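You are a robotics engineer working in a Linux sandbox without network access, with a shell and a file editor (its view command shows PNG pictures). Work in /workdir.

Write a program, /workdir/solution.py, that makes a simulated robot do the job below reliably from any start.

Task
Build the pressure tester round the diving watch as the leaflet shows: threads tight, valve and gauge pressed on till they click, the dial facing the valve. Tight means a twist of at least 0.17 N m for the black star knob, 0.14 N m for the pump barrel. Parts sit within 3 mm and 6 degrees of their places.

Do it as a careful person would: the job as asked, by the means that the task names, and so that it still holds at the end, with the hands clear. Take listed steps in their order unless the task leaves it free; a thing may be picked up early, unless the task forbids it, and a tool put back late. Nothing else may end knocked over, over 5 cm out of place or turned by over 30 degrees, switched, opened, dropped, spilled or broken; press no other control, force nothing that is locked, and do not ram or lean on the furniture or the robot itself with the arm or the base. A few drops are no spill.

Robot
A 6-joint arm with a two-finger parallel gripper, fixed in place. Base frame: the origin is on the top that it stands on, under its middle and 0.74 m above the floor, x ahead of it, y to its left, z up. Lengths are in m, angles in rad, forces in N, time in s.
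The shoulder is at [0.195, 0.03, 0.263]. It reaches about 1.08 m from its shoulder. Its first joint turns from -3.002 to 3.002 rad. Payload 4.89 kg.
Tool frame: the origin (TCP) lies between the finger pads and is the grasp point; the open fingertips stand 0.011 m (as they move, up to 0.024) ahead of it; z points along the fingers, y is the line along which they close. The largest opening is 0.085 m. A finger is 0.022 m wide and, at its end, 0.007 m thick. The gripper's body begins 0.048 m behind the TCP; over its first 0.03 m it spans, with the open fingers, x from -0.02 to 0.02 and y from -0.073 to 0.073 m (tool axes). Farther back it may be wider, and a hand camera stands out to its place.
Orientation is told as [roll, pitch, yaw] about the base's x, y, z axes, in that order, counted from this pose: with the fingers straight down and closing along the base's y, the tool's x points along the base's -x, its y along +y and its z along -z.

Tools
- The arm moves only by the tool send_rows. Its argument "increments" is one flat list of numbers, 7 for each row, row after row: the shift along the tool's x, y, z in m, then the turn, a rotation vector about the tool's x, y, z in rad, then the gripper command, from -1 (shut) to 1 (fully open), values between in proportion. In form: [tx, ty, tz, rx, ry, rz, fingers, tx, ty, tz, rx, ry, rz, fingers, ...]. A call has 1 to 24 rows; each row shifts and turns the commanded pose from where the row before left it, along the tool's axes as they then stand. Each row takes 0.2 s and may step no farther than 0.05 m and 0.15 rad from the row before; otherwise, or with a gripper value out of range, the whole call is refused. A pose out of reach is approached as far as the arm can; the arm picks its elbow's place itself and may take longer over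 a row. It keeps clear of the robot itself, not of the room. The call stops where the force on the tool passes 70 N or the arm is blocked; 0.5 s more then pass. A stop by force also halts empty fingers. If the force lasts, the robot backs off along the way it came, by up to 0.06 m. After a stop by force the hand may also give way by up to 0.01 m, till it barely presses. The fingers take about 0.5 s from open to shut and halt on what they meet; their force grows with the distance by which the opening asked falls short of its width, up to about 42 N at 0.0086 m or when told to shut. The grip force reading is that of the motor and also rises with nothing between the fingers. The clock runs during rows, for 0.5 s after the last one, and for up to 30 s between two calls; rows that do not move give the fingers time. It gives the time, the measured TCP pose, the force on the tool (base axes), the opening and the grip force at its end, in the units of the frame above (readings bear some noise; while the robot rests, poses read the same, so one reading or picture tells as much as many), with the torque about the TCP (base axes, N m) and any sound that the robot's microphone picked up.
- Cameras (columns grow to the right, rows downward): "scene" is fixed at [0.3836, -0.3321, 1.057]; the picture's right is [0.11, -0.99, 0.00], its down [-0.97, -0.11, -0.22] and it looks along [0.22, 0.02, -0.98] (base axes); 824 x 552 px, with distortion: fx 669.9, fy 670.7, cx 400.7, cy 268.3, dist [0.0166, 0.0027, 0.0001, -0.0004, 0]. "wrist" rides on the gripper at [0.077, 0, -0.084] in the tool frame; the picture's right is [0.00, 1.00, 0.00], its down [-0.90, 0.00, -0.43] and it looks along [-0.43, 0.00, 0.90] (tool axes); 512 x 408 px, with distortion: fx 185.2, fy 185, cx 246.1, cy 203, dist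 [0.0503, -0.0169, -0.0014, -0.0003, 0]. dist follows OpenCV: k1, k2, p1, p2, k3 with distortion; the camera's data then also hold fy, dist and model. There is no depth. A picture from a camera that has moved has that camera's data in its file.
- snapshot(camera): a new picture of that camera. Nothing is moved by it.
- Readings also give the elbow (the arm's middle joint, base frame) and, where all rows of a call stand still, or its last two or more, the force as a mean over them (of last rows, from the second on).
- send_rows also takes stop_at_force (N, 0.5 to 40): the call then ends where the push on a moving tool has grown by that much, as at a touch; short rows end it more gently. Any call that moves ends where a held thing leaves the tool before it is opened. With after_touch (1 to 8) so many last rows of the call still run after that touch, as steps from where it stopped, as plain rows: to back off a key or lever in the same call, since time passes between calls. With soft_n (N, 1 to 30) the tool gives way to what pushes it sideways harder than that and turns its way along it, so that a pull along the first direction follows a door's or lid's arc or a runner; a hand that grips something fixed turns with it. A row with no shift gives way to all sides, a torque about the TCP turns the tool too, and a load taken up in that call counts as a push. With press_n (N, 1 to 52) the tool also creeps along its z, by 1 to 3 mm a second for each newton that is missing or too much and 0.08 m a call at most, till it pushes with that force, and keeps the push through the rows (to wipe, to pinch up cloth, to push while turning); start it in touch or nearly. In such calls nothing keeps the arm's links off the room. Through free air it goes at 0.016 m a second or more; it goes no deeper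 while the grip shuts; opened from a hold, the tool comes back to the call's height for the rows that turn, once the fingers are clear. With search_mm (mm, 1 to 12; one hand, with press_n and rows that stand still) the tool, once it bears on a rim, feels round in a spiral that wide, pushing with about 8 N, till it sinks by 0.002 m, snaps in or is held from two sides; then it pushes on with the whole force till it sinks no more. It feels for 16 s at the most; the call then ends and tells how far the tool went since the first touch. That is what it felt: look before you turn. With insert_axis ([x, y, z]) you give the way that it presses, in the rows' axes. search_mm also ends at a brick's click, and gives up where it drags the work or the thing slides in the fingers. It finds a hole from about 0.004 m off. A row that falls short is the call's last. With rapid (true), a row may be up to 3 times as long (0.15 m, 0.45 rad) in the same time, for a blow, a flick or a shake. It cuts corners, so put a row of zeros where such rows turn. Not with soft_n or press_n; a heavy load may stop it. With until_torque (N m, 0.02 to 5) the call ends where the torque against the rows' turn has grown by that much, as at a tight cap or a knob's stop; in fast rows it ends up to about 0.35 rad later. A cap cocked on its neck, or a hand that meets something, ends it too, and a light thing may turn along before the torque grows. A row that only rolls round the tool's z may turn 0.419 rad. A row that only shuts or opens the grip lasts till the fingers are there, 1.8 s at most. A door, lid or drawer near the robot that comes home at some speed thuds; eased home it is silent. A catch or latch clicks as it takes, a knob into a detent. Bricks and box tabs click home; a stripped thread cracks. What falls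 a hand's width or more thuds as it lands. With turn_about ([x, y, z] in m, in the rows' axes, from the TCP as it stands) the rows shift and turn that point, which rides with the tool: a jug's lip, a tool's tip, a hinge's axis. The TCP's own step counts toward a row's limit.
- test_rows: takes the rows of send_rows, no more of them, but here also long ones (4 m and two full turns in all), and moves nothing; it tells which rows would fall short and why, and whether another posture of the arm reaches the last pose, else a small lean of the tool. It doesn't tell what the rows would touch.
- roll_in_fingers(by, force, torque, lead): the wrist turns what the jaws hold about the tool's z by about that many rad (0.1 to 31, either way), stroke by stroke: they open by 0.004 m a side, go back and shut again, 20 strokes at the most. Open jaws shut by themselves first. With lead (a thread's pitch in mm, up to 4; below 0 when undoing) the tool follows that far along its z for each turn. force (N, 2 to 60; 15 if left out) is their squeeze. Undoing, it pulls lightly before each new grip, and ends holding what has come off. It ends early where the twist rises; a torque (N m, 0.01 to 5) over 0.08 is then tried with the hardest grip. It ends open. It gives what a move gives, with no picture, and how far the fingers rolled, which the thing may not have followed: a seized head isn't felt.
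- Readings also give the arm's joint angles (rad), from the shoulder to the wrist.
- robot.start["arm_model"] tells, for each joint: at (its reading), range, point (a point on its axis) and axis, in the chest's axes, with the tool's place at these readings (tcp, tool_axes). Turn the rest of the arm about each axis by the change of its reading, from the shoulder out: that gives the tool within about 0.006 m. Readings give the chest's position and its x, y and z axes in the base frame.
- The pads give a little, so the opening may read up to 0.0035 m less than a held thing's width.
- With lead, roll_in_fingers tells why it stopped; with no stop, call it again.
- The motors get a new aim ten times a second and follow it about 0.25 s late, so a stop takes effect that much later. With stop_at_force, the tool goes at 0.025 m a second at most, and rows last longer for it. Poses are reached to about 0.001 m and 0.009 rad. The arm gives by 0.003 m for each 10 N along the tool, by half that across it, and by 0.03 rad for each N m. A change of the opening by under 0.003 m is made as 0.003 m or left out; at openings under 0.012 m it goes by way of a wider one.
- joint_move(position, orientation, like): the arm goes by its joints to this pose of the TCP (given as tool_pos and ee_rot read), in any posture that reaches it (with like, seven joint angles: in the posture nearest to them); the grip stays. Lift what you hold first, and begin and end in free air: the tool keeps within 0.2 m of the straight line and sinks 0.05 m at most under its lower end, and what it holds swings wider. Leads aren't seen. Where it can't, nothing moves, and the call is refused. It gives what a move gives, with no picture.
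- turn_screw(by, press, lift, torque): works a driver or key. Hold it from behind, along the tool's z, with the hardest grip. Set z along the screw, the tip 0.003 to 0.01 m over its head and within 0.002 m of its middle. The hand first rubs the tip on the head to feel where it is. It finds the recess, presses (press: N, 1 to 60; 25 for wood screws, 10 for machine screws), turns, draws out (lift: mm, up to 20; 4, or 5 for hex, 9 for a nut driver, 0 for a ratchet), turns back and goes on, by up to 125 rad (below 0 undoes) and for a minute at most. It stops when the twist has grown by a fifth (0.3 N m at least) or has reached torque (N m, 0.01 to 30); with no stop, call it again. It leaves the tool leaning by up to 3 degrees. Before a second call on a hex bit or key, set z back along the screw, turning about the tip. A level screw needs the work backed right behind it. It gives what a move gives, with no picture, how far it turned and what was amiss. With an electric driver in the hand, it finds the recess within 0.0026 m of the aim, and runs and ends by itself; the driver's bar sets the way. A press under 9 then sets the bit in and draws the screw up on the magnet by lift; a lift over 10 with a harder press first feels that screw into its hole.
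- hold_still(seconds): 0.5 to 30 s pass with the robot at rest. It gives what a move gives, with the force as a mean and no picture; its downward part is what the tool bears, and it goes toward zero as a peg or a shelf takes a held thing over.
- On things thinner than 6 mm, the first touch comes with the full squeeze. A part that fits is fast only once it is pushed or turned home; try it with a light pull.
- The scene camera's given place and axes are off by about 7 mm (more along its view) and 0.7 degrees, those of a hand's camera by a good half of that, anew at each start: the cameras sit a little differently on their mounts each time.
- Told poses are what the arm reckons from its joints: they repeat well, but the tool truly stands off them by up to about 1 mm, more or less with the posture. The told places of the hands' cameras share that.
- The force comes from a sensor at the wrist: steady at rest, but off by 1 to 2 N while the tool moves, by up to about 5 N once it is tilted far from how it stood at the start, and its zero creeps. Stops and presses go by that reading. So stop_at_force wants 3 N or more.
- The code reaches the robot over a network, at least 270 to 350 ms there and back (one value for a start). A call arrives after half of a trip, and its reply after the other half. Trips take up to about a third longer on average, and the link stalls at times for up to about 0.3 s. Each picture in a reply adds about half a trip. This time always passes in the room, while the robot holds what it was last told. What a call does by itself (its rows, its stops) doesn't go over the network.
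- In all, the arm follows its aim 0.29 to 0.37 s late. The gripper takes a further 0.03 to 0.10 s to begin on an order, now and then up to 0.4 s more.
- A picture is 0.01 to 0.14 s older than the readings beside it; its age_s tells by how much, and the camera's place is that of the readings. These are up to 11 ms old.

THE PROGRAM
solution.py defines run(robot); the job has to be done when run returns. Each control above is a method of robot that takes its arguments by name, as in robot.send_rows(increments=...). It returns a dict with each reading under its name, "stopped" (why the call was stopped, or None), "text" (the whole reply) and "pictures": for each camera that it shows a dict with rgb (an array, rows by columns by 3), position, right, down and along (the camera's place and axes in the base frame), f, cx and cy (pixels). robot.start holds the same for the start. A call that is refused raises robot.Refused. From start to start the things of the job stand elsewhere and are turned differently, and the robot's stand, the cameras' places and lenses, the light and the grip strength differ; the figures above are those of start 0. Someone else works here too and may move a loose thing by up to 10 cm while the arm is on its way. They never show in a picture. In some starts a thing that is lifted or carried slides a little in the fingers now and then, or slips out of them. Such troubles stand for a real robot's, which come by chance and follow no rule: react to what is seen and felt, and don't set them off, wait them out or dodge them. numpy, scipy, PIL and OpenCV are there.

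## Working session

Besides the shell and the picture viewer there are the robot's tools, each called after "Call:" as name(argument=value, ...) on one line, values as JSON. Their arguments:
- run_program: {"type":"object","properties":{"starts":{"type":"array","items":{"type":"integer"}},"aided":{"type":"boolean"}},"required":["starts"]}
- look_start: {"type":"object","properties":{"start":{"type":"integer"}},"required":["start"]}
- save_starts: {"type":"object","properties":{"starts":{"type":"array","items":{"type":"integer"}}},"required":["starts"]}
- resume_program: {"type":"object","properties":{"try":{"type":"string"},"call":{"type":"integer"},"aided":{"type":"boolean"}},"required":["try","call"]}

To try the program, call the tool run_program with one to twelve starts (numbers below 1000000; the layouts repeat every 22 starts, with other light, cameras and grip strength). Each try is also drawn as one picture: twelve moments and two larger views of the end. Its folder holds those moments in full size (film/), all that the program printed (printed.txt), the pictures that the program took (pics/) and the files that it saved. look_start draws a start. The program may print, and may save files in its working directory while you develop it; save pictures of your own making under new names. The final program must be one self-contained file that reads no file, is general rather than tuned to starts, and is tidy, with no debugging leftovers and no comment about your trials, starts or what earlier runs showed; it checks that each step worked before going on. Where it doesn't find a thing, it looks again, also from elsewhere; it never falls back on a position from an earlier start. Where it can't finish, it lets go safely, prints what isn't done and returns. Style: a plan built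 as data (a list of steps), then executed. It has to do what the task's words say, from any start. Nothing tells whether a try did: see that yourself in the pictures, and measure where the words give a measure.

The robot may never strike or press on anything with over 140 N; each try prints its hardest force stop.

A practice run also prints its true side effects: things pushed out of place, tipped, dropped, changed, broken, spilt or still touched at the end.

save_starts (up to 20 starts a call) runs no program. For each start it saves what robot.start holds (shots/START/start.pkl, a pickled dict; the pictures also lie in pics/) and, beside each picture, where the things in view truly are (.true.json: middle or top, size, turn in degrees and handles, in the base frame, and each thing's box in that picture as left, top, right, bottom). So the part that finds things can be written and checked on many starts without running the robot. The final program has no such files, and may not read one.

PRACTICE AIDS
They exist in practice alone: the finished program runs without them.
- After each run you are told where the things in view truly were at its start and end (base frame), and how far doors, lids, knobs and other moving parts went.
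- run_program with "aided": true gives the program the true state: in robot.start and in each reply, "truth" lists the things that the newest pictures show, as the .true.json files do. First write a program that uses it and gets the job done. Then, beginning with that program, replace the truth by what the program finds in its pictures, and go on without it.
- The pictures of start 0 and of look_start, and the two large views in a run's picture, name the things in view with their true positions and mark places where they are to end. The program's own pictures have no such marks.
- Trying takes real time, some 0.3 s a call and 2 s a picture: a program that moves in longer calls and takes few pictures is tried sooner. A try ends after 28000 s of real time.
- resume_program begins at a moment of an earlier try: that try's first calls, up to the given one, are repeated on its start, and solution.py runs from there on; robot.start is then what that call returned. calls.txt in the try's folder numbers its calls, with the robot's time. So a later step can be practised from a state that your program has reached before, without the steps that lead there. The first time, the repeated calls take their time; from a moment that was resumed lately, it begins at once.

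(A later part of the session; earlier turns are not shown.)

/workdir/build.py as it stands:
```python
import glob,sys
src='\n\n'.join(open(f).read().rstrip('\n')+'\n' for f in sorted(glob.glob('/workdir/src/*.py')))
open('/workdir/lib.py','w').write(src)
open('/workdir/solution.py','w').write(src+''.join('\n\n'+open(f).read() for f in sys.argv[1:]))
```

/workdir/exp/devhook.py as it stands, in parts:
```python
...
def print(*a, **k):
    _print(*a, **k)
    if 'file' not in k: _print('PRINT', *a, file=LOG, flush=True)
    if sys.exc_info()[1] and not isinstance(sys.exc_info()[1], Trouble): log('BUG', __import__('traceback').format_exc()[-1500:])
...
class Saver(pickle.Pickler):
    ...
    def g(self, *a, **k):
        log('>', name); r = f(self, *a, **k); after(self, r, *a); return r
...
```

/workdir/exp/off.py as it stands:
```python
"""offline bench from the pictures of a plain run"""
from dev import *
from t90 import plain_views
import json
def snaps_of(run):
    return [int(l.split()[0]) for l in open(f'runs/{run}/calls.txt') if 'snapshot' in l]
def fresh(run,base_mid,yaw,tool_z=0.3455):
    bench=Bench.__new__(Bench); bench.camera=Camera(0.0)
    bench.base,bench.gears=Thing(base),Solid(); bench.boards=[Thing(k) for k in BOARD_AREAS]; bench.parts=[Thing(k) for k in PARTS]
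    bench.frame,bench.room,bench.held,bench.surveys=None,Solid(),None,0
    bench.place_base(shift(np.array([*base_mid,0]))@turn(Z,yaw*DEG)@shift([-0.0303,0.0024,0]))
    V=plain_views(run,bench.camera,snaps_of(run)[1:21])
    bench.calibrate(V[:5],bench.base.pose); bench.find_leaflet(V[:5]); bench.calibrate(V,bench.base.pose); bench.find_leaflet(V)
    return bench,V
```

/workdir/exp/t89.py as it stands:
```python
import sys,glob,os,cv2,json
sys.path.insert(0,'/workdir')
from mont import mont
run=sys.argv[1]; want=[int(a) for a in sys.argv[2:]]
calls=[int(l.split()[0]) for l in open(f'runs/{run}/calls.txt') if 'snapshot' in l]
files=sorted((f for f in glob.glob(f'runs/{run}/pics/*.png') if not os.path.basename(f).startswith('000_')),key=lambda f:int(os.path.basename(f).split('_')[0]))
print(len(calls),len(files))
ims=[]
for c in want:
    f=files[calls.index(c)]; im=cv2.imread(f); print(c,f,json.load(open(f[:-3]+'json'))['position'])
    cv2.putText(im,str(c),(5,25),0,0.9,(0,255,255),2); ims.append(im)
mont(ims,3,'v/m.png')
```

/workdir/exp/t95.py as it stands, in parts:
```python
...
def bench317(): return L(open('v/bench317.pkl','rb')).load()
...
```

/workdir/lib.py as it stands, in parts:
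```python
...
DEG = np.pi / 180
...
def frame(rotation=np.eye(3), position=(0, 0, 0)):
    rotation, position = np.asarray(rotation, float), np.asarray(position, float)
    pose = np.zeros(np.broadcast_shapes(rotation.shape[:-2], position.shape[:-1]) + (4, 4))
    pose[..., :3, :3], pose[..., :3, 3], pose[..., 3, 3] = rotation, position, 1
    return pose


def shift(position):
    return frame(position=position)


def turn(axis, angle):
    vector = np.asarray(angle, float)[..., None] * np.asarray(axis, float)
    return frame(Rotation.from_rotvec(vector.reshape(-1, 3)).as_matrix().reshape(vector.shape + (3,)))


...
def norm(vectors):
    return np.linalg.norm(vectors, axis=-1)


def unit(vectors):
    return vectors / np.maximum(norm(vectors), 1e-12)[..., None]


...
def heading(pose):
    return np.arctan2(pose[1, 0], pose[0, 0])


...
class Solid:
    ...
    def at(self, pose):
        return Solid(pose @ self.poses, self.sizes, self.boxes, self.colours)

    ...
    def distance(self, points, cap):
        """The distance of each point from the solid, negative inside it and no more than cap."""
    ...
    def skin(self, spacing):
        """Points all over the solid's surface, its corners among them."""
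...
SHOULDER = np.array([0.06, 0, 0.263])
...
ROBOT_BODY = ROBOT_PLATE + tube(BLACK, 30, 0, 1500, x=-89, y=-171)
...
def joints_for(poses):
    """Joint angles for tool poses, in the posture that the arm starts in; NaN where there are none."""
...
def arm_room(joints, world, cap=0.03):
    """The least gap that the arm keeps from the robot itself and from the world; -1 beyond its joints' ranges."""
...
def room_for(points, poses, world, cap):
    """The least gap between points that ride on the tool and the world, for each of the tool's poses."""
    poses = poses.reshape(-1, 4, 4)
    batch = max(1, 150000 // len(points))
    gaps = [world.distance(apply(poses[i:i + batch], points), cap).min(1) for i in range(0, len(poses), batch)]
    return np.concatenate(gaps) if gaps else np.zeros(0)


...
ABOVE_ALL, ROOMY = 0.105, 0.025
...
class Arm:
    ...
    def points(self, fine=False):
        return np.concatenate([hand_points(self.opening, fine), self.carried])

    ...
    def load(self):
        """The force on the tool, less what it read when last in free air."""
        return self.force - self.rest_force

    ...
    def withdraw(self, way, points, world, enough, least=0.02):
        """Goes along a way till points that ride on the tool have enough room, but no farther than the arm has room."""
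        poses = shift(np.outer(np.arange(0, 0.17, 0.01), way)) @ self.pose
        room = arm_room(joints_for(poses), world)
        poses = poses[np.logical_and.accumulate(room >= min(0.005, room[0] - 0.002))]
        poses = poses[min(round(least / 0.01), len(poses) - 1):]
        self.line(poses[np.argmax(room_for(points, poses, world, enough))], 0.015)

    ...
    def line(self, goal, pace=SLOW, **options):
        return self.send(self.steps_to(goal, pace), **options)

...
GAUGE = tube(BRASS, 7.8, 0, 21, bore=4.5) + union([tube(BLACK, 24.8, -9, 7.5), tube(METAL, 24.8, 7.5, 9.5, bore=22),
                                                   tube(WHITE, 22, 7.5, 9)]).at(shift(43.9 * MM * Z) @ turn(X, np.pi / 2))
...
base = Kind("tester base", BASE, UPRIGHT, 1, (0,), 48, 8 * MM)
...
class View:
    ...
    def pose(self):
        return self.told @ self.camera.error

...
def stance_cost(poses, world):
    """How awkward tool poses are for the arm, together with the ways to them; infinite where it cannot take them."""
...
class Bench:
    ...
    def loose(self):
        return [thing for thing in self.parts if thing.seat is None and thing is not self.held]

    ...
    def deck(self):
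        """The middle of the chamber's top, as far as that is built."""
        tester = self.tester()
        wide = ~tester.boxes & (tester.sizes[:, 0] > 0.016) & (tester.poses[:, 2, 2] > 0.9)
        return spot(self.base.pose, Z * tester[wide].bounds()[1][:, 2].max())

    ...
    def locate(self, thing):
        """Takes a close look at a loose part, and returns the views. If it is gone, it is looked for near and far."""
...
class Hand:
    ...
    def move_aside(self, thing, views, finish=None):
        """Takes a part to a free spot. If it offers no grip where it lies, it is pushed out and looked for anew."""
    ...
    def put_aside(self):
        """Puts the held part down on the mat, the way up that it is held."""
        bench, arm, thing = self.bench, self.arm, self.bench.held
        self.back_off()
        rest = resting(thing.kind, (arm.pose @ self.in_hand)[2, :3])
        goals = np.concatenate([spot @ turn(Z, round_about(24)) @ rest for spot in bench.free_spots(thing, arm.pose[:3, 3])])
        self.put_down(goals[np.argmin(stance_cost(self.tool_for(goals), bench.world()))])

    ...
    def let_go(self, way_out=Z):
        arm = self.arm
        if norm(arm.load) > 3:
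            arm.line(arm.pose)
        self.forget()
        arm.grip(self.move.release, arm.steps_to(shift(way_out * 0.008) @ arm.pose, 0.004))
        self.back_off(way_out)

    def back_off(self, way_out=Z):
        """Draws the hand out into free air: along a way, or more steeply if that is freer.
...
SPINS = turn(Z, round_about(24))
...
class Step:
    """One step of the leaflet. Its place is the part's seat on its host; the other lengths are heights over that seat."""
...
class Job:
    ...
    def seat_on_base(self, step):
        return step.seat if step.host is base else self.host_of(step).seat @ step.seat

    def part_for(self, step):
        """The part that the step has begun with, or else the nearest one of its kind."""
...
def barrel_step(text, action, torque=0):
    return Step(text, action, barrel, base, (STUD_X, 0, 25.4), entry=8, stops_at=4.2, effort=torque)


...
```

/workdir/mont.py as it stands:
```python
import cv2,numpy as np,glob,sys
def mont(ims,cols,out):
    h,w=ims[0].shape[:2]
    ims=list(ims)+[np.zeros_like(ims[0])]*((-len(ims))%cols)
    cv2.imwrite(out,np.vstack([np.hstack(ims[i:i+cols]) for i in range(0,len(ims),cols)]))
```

```bash
cd /workdir && cat > exp/p85.py <<'E'
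from exp.sub import sub
# reach
sub('20', """    \"\"\"The least gap that the arm keeps from the robot itself and from the world; -1 beyond its joints' ranges.\"\"\"
""", """    \"\"\"The least gap that the arm keeps from the robot itself, the world and full stretch; -1 beyond its joints' ranges.\"\"\"
""")
sub('20', """    valid = np.all(slack > 0.03, 1) & (joints[:, 2] > 0.2)
""", """    valid = np.all(slack > 0.03, 1)
""")
sub('20', """        gaps = [ROBOT_BODY.distance(balls, 0.12) - radii,
""", """        gaps = [0.2 * (joints[valid, 2:3] - LEAST_BEND),
                ROBOT_BODY.distance(balls, 0.12) - radii,
""")
sub('20', """DOWN = frame(""", """LEAST_BEND = 0.15
DOWN = frame(""")
sub('25', """    def withdraw(self, way, points, world, enough, least=0.02):
        \"\"\"Goes along a way till points that ride on the tool have enough room, but no farther than the arm has room.\"\"\"
""", """    def withdraw(self, way, points, world, enough, least=0.02, **options):
        \"\"\"Goes along a way till points that ride on the tool have enough room, but no farther than the arm has room.

        An arm that is stretched out also draws in. Says whether a force stopped it.
        \"\"\"
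        if self.joints[2] < LEAST_BEND:
            way = unit(way + unit((SHOULDER - self.pose[:3, 3]) * (1, 1, 0)))
""")
sub('25', """        self.line(poses[np.argmax(room_for(points, poses, world, enough))], 0.015)
""", """        return self.line(poses[np.argmax(room_for(points, poses, world, enough))], 0.015, **options)
""")
# shove
sub('60', """    \"\"\"Level shifts by which a part can slide into the open, the best first.\"\"\"
""", """    \"\"\"Level shifts by which a part can slide into the open, and in from the edge of the arm's reach, the best first.\"\"\"
""")
sub('60', """    merit = np.where(is_open & (norm(ways) > 0.015), room - 0.05 * norm(ways), -1)
""", """    far = np.maximum(norm((skin.mean(0) + ways - SHOULDER)[..., :2]) - 0.8, 0)
    merit = np.where(is_open & (norm(ways) > 0.015), room - 0.05 * norm(ways) - 0.3 * far, -1)
""")
sub('60', """            for share in np.linspace(0, 1, 6):
""", """            poses = poses[arm_room(joints_for(shift(way + 0.008 * unit(way)) @ poses), world) > 0.008]
            for share in np.linspace(0, 1, 6):
""")
# a held part that is fast
sub('60', """        Fingers that pinch something which they are not to carry open first.
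""", """        Fingers that pinch something which they are not to carry open first, and a held part that proves fast is let go.
""")
sub('60', """        arm.withdraw(way, arm.points(), world, ROOMY)

    def poise""", """        if not self.bench.held:
            arm.withdraw(way, arm.points(), world, ROOMY)
            return
        start = arm.pose
        arm.line(start)
        if arm.withdraw(way, arm.points(), world, ROOMY, stop_at_force=STUCK):
            arm.line(start)
            self.let_go()

    def poise""")
sub('60', """0.004, stop_at_force=8):
            arm.line(start)""", """0.004, stop_at_force=STUCK):
            arm.line(start)""")
sub('60', "TOUCH = 5\n", "TOUCH, STUCK = 5, 8\n")
sub('60', """        bench, arm, thing = self.bench, self.arm, self.bench.held
        self.back_off()
""", """        bench, arm, thing = self.bench, self.arm, self.bench.held
""")
sub('70', """        if self.bench.held:
            self.hand.put_aside()
        self.hand.back_off()
""", """        self.hand.back_off()
        if self.bench.held:
            self.hand.put_aside()
""")
# far parts
sub('70', """    def check(self, step):
""", """    def bring_near(self, step):
        \"\"\"Moves a part inward if the arm would have few ways to it once the gauge stands in the forearm's way.\"\"\"
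        bench, thing, self.spin = self.bench, self.part_for(step), None
        if thing.pose is None:
            bench.locate(thing)
        poses = shift(thing.centre * (1, 1, 0) + Z * 0.025) @ SPINS[:, None] @ turn(Y, np.arange(5, 60, 10) * DEG) @ DOWN
        world = bench.world(*bench.loose()) + GAUGE.at(shift(bench.deck() + Z * 0.016) @ turn(Z, heading(bench.base.pose)))
        if np.mean(arm_room(joints_for(poses), world) > 0.008) < 0.25:
            self.hand.move_aside(thing, bench.locate(thing))

    def check(self, step):
""")
sub('70', """    Step("press the gauge on,""", """    barrel_step("have the pump barrel within reach", "bring_near"),
    plunger_step("have the plunger within reach", "bring_near"),
    Step("press the gauge on,""")
sub('70', """    Step("slide the plunger into the barrel", "set_on", plunger, barrel, (0, 0, 21.3), entry=70.7, stops_at=7, effort=15),
""", """    plunger_step("slide the plunger into the barrel", "set_on"),
""")
sub('70', """PLAN = [
""", """def plunger_step(text, action):
    return Step(text, action, plunger, barrel, (0, 0, 21.3), entry=70.7, stops_at=7, effort=15)


PLAN = [
""")
E
python3 -m exp.p85 && python3 build.py && cat > exp/t98.py <<'E'
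from t95 import *
bench=bench317(); g=next(t for t in bench.parts if t.kind is gauge); top=g.pose[2,3]; g.pose=g.seat=None
print(bench.deck(), top)
E
python3 exp/t98.py; grep -n "PLAN\[" exp/devhook.py exp/dev.py | head
```

```text
[0.752 0.243 0.122] 0.138
exp/devhook.py:63:            return PLAN[p[1]] if p[0] == 'step' else globals()[p[1]] if p[0] == 'cls' else KINDS[p[1]] if p[0] == 'kind' else robot if p[0] == 'robot' else HOLDS[KINDS[p[1]]][p[2]]
exp/dev.py:66:            return PLAN[p[1]] if p[0] == 'step' else getattr(lib, p[1]) if p[0] == 'cls' else KINDS[p[1]] if p[0] == 'kind' else None if p[0] == 'robot' else HOLDS[KINDS[p[1]]][p[2]]
```

```bash
cd /workdir && cat > exp/p86.py <<'E'
from exp.sub import sub
sub('60', """            poses = poses[arm_room(joints_for(shift(way + 0.008 * unit(way)) @ poses), world) > 0.008]
""", """            poses = poses[np.isfinite(stance_cost(shift(way + 0.008 * unit(way)) @ poses, world))]
""")
sub('70', """        world = bench.world(*bench.loose()) + GAUGE.at(shift(bench.deck() + Z * 0.016) @ turn(Z, heading(bench.base.pose)))
""", """        gauge_seat = self.seat_on_base(next(later for later in self.left if later.kind is gauge))
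        world = bench.world(*bench.loose()) + GAUGE.at(bench.base.pose @ gauge_seat)
""")
E
python3 -m exp.p86 && python3 build.py && cat > exp/tl.py <<'E'
import json,glob,os,sys
run,a,b=sys.argv[1],float(sys.argv[2]),float(sys.argv[3])
calls=[l.split() for l in open(f'runs/{run}/calls.txt')]
snaps=[c for c in calls if c[3]=='snapshot']
files=sorted((f for f in glob.glob(f'runs/{run}/pics/*.json') if not os.path.basename(f).startswith('000_')),key=lambda f:int(os.path.basename(f).split('_')[0]))
print(' '.join(f"{c[0]}:{float(c[1]):.0f}({p[0]:.2f},{p[1]:.2f},{p[2]:.2f})" for c,f in zip(snaps,files) for p in [json.load(open(f))['position']] if a<float(c[1])<b))
E
python3 exp/tl.py 043_start310 100 330; echo; python3 exp/tl.py 043_start315 440 1500 | cut -c1-3300
```

```text
44:110(0.84,-0.30,0.19) 46:115(0.99,-0.29,0.25) 48:118(0.95,-0.34,0.28) 51:127(0.91,-0.12,0.24) 53:132(0.33,-0.03,0.19) 55:139(0.44,0.03,0.14) 58:149(0.39,-0.13,0.14) 62:162(0.45,0.00,0.15) 73:179(0.43,-0.00,0.15) 76:188(0.44,-0.18,0.22) 80:198(0.43,-0.18,0.23) 87:218(0.64,0.04,0.11) 98:235(0.59,0.04,0.17) 100:240(0.43,0.07,0.14) 102:245(0.47,-0.09,0.14) 105:252(0.49,0.09,0.17) 116:269(0.49,0.09,0.17) 119:276(0.47,-0.21,0.27) 122:284(0.46,-0.21,0.15) 134:305(0.51,-0.27,0.23) 136:312(0.44,-0.39,0.18) 138:318(0.44,-0.15,0.18)

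199:445(0.52,-0.02,0.16) 201:451(0.64,-0.12,0.13) 204:460(0.64,0.07,0.13) 208:471(0.58,-0.10,0.16) 216:484(0.58,-0.10,0.16) 219:491(0.50,-0.27,0.26) 222:498(0.50,-0.27,0.17) 235:518(0.52,-0.28,0.26) 237:523(0.49,-0.10,0.22) 239:528(0.69,-0.22,0.22) 241:532(0.44,-0.11,0.21) 243:535(0.47,0.01,0.23) 245:538(0.57,0.17,0.23) 247:541(0.69,0.04,0.23) 249:544(0.59,-0.11,0.23) 251:547(0.45,-0.27,0.23) 253:550(0.58,-0.39,0.23) 255:553(0.71,-0.23,0.23) 257:556(0.82,-0.12,0.23) 259:558(0.94,-0.24,0.23) 261:561(0.83,-0.35,0.23) 263:564(0.71,-0.47,0.23) 265:568(0.78,-0.52,0.23) 267:571(0.86,-0.47,0.27) 269:573(0.97,-0.36,0.27) 271:604(0.59,-0.02,0.24) 273:609(0.40,0.05,0.28) 275:614(0.32,-0.22,0.24) 277:619(0.12,-0.25,0.28) 279:622(0.14,-0.28,0.27) 281:627(0.34,-0.24,0.23) 283:632(0.34,-0.17,0.21) 286:635(0.40,0.03,0.23) 288:638(0.50,0.19,0.23) 290:641(0.62,0.07,0.23) 292:644(0.52,-0.09,0.23) 294:647(0.39,-0.25,0.23) 296:650(0.51,-0.37,0.23) 298:653(0.64,-0.21,0.26) 300:656(0.74,-0.05,0.23) 302:659(0.86,-0.17,0.23) 304:661(0.75,-0.29,0.23) 306:664(0.63,-0.41,0.23) 308:667(0.72,-0.50,0.23) 310:670(0.80,-0.37,0.23) 312:673(0.87,-0.26,0.23) 314:696(0.52,-0.02,0.27) 316:700(0.36,0.11,0.23) 318:705(0.30,-0.17,0.23) 320:710(0.16,-0.33,0.27) 322:714(0.22,-0.34,0.27) 324:719(0.27,-0.12,0.26) 326:724(0.52,-0.15,0.25) 328:729(0.48,-0.36,0.21) 331:739(0.71,-0.22,0.21) 333:743(0.56,-0.06,0.21) 335:746(0.56,-0.15,0.27) 337:751(0.44,-0.29,0.23) 339:757(0.22,-0.10,0.27) 341:760(0.26,0.02,0.23) 343:762(0.38,0.10,0.23) 345:765(0.49,0.02,0.23) 347:768(0.39,-0.05,0.23) 349:771(0.30,-0.15,0.23) 351:774(0.42,-0.27,0.23) 353:778(0.65,-0.17,0.23) 355:781(0.73,-0.03,0.23) 357:784(0.85,-0.15,0.23) 359:786(0.77,-0.29,0.23) 361:789(0.65,-0.42,0.23) 363:792(0.74,-0.51,0.23) 365:795(0.82,-0.37,0.23) 367:799(0.93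,-0.34,0.27) 369:825(0.60,-0.01,0.24) 371:830(0.41,0.06,0.28) 373:834(0.40,-0.42,0.27) 375:840(0.27,-0.57,0.23) 377:843(0.21,-0.42,0.27) 379:848(0.28,-0.23,0.23) 381:852(0.27,-0.03,0.26) 383:856(0.32,0.05,0.23) 385:859(0.42,0.12,0.23) 387:861(0.54,0.00,0.23) 389:864(0.44,-0.07,0.23) 391:867(0.35,-0.16,0.23) 393:870(0.47,-0.28,0.23) 395:873(0.56,-0.19,0.23) 397:876(0.68,-0.08,0.23) 399:879(0.80,-0.20,0.23) 401:882(0.68,-0.31,0.23) 403:885(0.56,-0.43,0.23) 405:887(0.61,-0.51,0.21) 407:890(0.73,-0.39,0.21) 409:893(0.84,-0.28,0.21) 411:918(0.53,0.00,0.28) 413:922(0.37,0.13,0.24) 415:927(0.35,-0.23,0.23) 417:932(0.15,-0.26,0.27) 419:935(0.13,-0.24,0.27) 421:940(0.33,-0.21,0.23) 424:946(0.35,-0.17,0.21) 426:949(0.41,0.03,0.23) 428:952(0.51,0.18,0.23) 430:955(0.63,0.06,0.23) 432:957(0.52,-0.09,0.23) 434:960(0.39,-0.25,0.23) 436:963(0.52,-0.37,0.23) 438:966(0.65,-0.21,0.26) 440:969(0.75,-0.06,0.23) 442:972(0.87,-0.18,0.23) 444:974(0.76,-0.29,0.23) 446:977(0.64,-0.41,0.23) 448:980(0.73,-0.50,0.23) 450:983(0.81,-0.37,0.23) 452:987(0.91,-0.34,0.27) 454:1011(0.59,-0.02,0.24) 456:1016(0.40,0.05,0.28) 458:1021(0.31,-0.30,0.27) 460:1026(0.12,-0.37,0.23) 462:1029(0.11,-0.27,0.27) 464:1035(0.32,-0.20,0.23) 466:1040(0.35,-0.17,0.21) 469:1043(0.40,0.03,0.23) 471:1046(0.51,0.18,0.23) 473:1049(0.63,0.06,0.23) 475:1051(0.53,-0.09,0.23) 477:1054(0.39,-0.25,0.23) 479:1057(0.52,-0.37,0.23) 481:1060(0.65,-0.21,0.26) 483:1063(0.76,-0.10,0.23) 485:1066(0.88,-0.22,0.23) 487:1069(0.77,-0.33,0.23) 489:1072
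```

```bash
cd /workdir && python3 exp/tl.py 043_start315 1070 1300 | cut -c1-1500;  python3 exp/t89.py 043_start315 243 271 273 314 411 454 >/dev/null; cp v/m.png v/m1.png; python3 exp/t89.py 043_start310 62 73 76 80 87 122 > /dev/null; awk '$1>=73 && $1<=90' runs/043_start310/calls.txt | tr '\n' ';'
```

```text
489:1072(0.65,-0.45,0.23) 491:1075(0.76,-0.53,0.23) 493:1077(0.85,-0.38,0.23) 495:1080(0.91,-0.34,0.27) 497:1106(0.59,-0.02,0.24) 499:1111(0.40,0.05,0.28) 501:1116(0.30,-0.18,0.23) 503:1121(0.10,-0.22,0.27) 505:1125(0.13,-0.23,0.28) 507:1130(0.33,-0.20,0.24) 509:1135(0.60,-0.15,0.26) 511:1140(0.40,-0.22,0.21) 513:1145(0.56,-0.38,0.21) 516:1155(0.72,-0.22,0.21) 518:1157(0.69,-0.22,0.23) 520:1162(0.52,-0.16,0.27) 522:1168(0.28,-0.12,0.27) 524:1170(0.31,0.01,0.23) 526:1173(0.43,0.08,0.23) 528:1176(0.55,-0.04,0.23) 530:1179(0.43,-0.11,0.23) 532:1182(0.32,-0.19,0.23) 534:1185(0.44,-0.31,0.23) 536:1188(0.55,-0.23,0.23) 538:1191(0.66,-0.12,0.23) 540:1194(0.78,-0.24,0.23) 542:1197(0.67,-0.35,0.23) 544:1199(0.55,-0.47,0.23) 546:1202(0.61,-0.51,0.21) 548:1206(0.73,-0.39,0.21) 550:1209(0.84,-0.27,0.21) 552:1236(0.52,-0.02,0.28) 554:1240(0.36,0.11,0.24) 556:1243(0.41,0.07,0.27) 558:1248(0.60,-0.00,0.23) 560:1253(0.43,-0.54,0.28) 562:1258(0.46,-0.33,0.24) 564:1264(0.36,-0.18,0.21) 566:1267(0.42,0.03,0.23) 568:1269(0.52,0.18,0.23) 570:1272(0.64,0.06,0.23) 572:1275(0.54,-0.09,0.23) 574:1278(0.41,-0.25,0.23) 576:1281(0.52,-0.37,0.23) 578:1284(0.66,-0.21,0.26) 580:1286(0.77,-0.10,0.23) 582:1289(0.89,-0.22,0.23) 584:1292(0.78,-0.33,0.23) 586:1295(0.66,-0.45,0.23) 588:1298(0.77,-0.53,0.23)
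73 179.2 s snapshot;74 185.2 s send_rows;75 187.8 s send_rows;76 188.2 s snapshot;77 189.7 s send_rows;78 195.0 s send_rows;79 197.4 s send_rows;80 197.8 s snapshot;81 199.3 s send_rows;82 204.7 s send_rows;83 207.1 s send_rows;84 208.5 s send_rows;85 214.4 s send_rows;86 217.4 s send_rows;87 217.8 s snapshot;88 219.8 s send_rows;89 221.2 s send_rows;90 222.6 s send_rows;
```

View /workdir/v/m1.png

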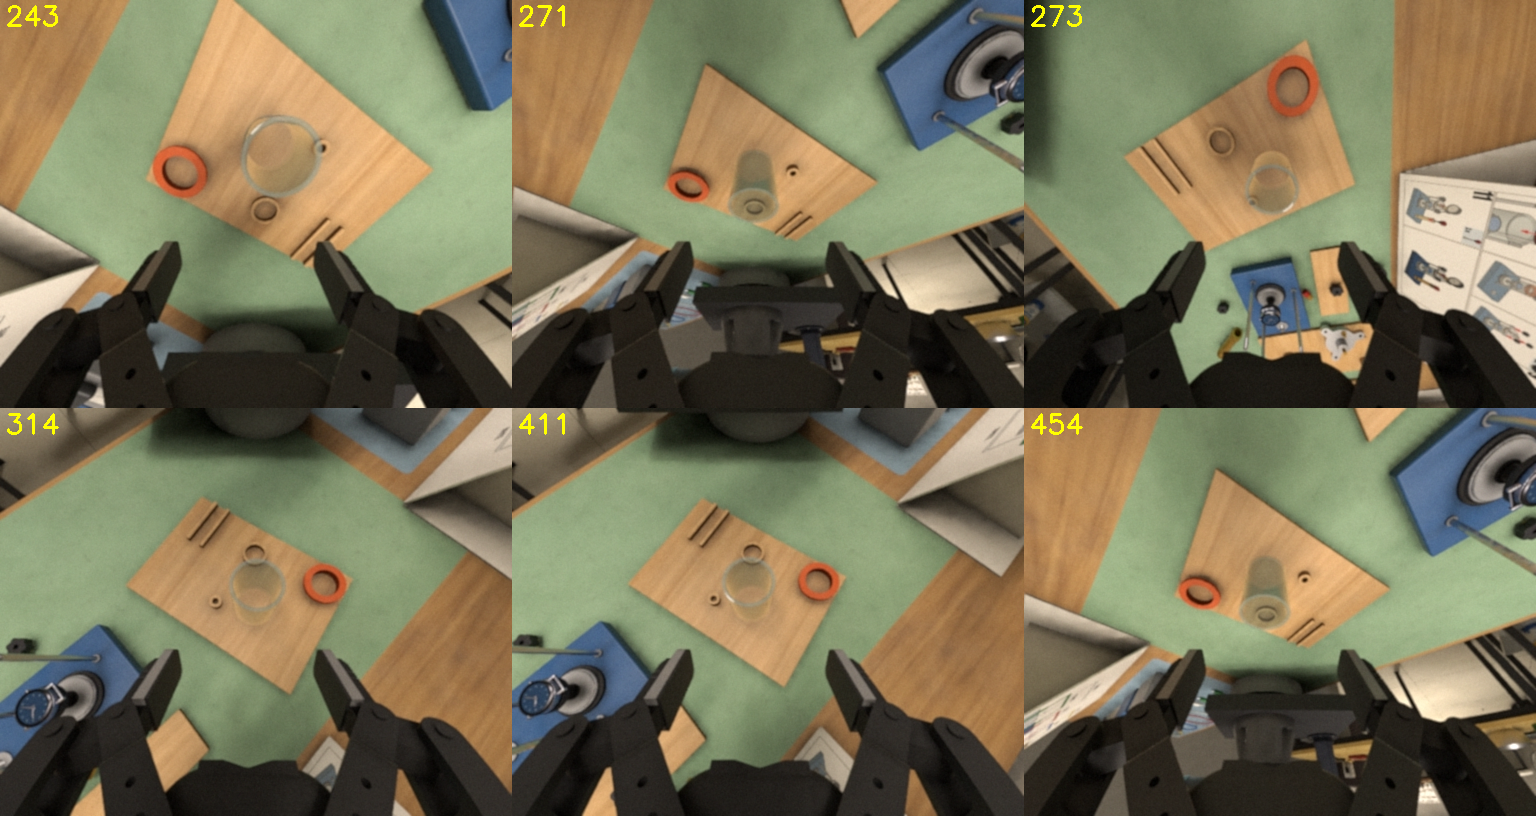

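View /workdir/v/m.png

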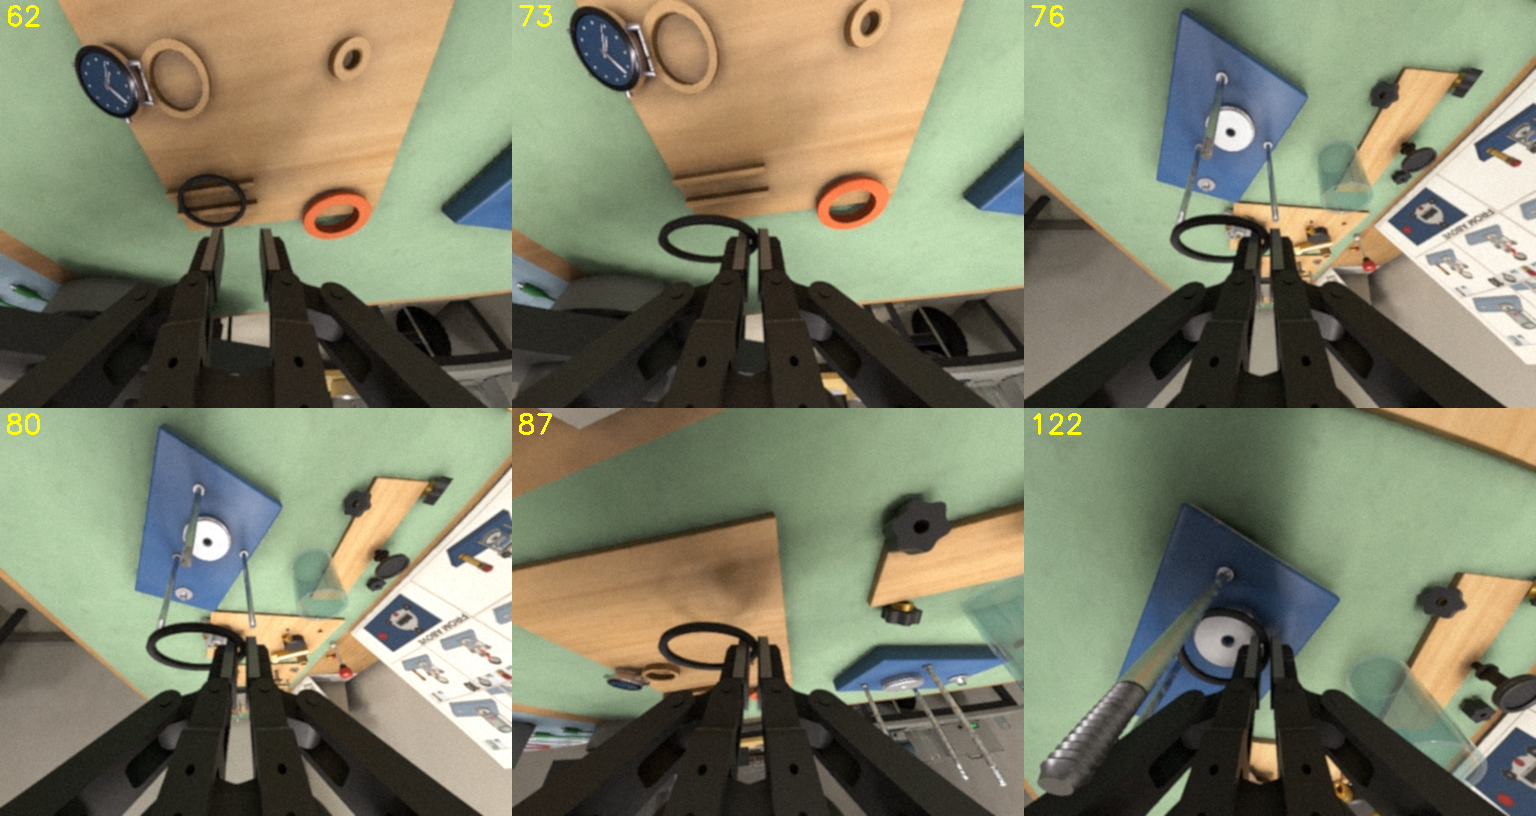

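```bash
cd /workdir; ls; ls src; wc -l src/* solution.py; ls exp | tail -50; ls -d runs/* 2>/dev/null | tail -5
```

```text
build.py
exp
final_v8.py
final_v9.py
lg
lib.py
lq
mont.py
pics
runs
shots
solution.py
src
src_v1
src_v2
src_v3
src_v4
src_v5
src_v6
src_v7
src_v8
src_v9
start0
v
00_head.py
10_solid.py
20_robot.py
25_arm.py
30_parts.py
40_view.py
45_search.py
50_grips.py
55_bench.py
60_handling.py
65_screwing.py
70_job.py
   118 src/00_head.py
   206 src/10_solid.py
   142 src/20_robot.py
   224 src/25_arm.py
    97 src/30_parts.py
   251 src/40_view.py
   154 src/45_search.py
   237 src/50_grips.py
   374 src/55_bench.py
   249 src/60_handling.py
   124 src/65_screwing.py
   365 src/70_job.py
  2563 solution.py
  5104 total
t40.py
t41.py
t42.py
t43.py
t5.py
t50.py
t51.py
t52.py
t53.py
t54.py
t6.py
t60.py
t61.py
t62.py
t63.py
t64.py
t65.py
t7.py
t70.py
t71.py
t72.py
t73.py
t74.py
t75.py
t76.py
t77.py
t78.py
t79.py
t8.py
t80.py
t81.py
t82.py
t83.py
t84.py
t85.py
t86.py
t87.py
t88.py
t89.py
t9.py
t90.py
t91.py
t92.py
t93.py
t94.py
t95.py
t96.py
t97.py
t98.py
tl.py
runs/044_start317
runs/045_start314
runs/046_start314
runs/047_start317
runs/048_start314
```

```bash
cd /workdir; cat exp/off.py; echo ------; cat exp/t90.py; echo ------; cat exp/t92.py; echo -----; cat build.py
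```

```text
"""offline bench from the pictures of a plain run"""
from dev import *
from t90 import plain_views
import json
def snaps_of(run):
    return [int(l.split()[0]) for l in open(f'runs/{run}/calls.txt') if 'snapshot' in l]
def fresh(run,base_mid,yaw,tool_z=0.3455):
    bench=Bench.__new__(Bench); bench.camera=Camera(0.0)
    bench.base,bench.gears=Thing(base),Solid(); bench.boards=[Thing(k) for k in BOARD_AREAS]; bench.parts=[Thing(k) for k in PARTS]
    bench.frame,bench.room,bench.held,bench.surveys=None,Solid(),None,0
    bench.place_base(shift(np.array([*base_mid,0]))@turn(Z,yaw*DEG)@shift([-0.0303,0.0024,0]))
    V=plain_views(run,bench.camera,snaps_of(run)[1:21])
    bench.calibrate(V[:5],bench.base.pose); bench.find_leaflet(V[:5]); bench.calibrate(V,bench.base.pose); bench.find_leaflet(V)
    return bench,V
------
from dev import *
import json
def plain_views(run, camera, want, opening=WIDEST):
    calls=[int(l.split()[0]) for l in open(f'runs/{run}/calls.txt') if 'snapshot' in l]
    files=sorted((f for f in glob.glob(f'runs/{run}/pics/*.png') if not os.path.basename(f).startswith('000_')),key=lambda f:int(os.path.basename(f).split('_')[0]))
    out=[]
    for c in want:
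        f=files[calls.index(c)]; d=json.load(open(f[:-3]+'json')); d['rgb']=cv2.imread(f)[...,::-1]
        v=View(d,camera,opening=opening); v.tool=v.told@inverse(CAMERA_MOUNT); out.append(v)
    return out
if __name__=='__main__':
  for run,ref,p,sets in (('034_start306','035_start306',(0.099,-0.478,0.003),[((84,87,91),95),((109,111,113),116),((127,129,131),134),((148,150,153),156),((177,179,182),185),((196,198,202),206)]),
                       ('034_start307','035_start307',(0.354,-0.34,0.003),[((97,99,101),104),((118,120,122),125),((139,141,143),147),((161,163,166),169)])):
    job=job_of(ref,1); bench=job.bench; th=next(t for t in bench.parts if t.kind is ring)
    print(run,'ahead',bench.camera.ahead,st(bench.camera.error),'offset',mm(job.arm.offset))
    for loc,pre in sets:
        V=plain_views(run,bench.camera,loc); W=plain_views(run,bench.camera,[pre],0.0234)
        th.pose=None
        q,pose=bench.search(V,th,np.array(p),0.05)
        q2,pose2=refine(V+W,ring,pose,bench.solids(th),(2,2))
        print(loc,round(q,2),mm(centre(ring,pose)),round(angle_between(pose[:3,2],Z)/DEG,1),'| pre',round(q2,2),mm(centre(ring,pose2)),round(angle_between(pose2[:3,2],Z)/DEG,1))
------
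from off import *
import sys
B={'043_start310':((0.518,-0.301),-69),'043_start311':((0.244,-0.589),-89),'043_start312':((0.242,0.578),45),'043_start313':((0.237,-0.48),-90),
'043_start314':((0.139,-0.562),-167),'043_start315':((0.578,-0.243),-45),'043_start316':((0.536,-0.287),-159),'043_start317':((0.782,0.241),0),'043_start318':((0.237,-0.48),-90),'043_start319':((0.237,-0.48),-90)}
if __name__=='__main__':
  for run,(mid,yaw) in B.items():
    bench,V=fresh(run,mid,yaw); t=time.time()
    bench.find_boards(V)
    print(run,f'{time.time()-t:.1f}s',' | '.join(b.kind.name[:4]+(' None' if b.pose is None else f" {mm(b.centre[:2]).round()} {heading(b.pose)/DEG:.0f} q{score(V,b.kind.solid,b.pose):.2f}") for b in bench.boards),flush=True)
-----
import glob,sys
src='\n\n'.join(open(f).read().rstrip('\n')+'\n' for f in sorted(glob.glob('/workdir/src/*.py')))
open('/workdir/lib.py','w').write(src)
open('/workdir/solution.py','w').write(src+''.join('\n\n'+open(f).read() for f in sys.argv[1:]))
```

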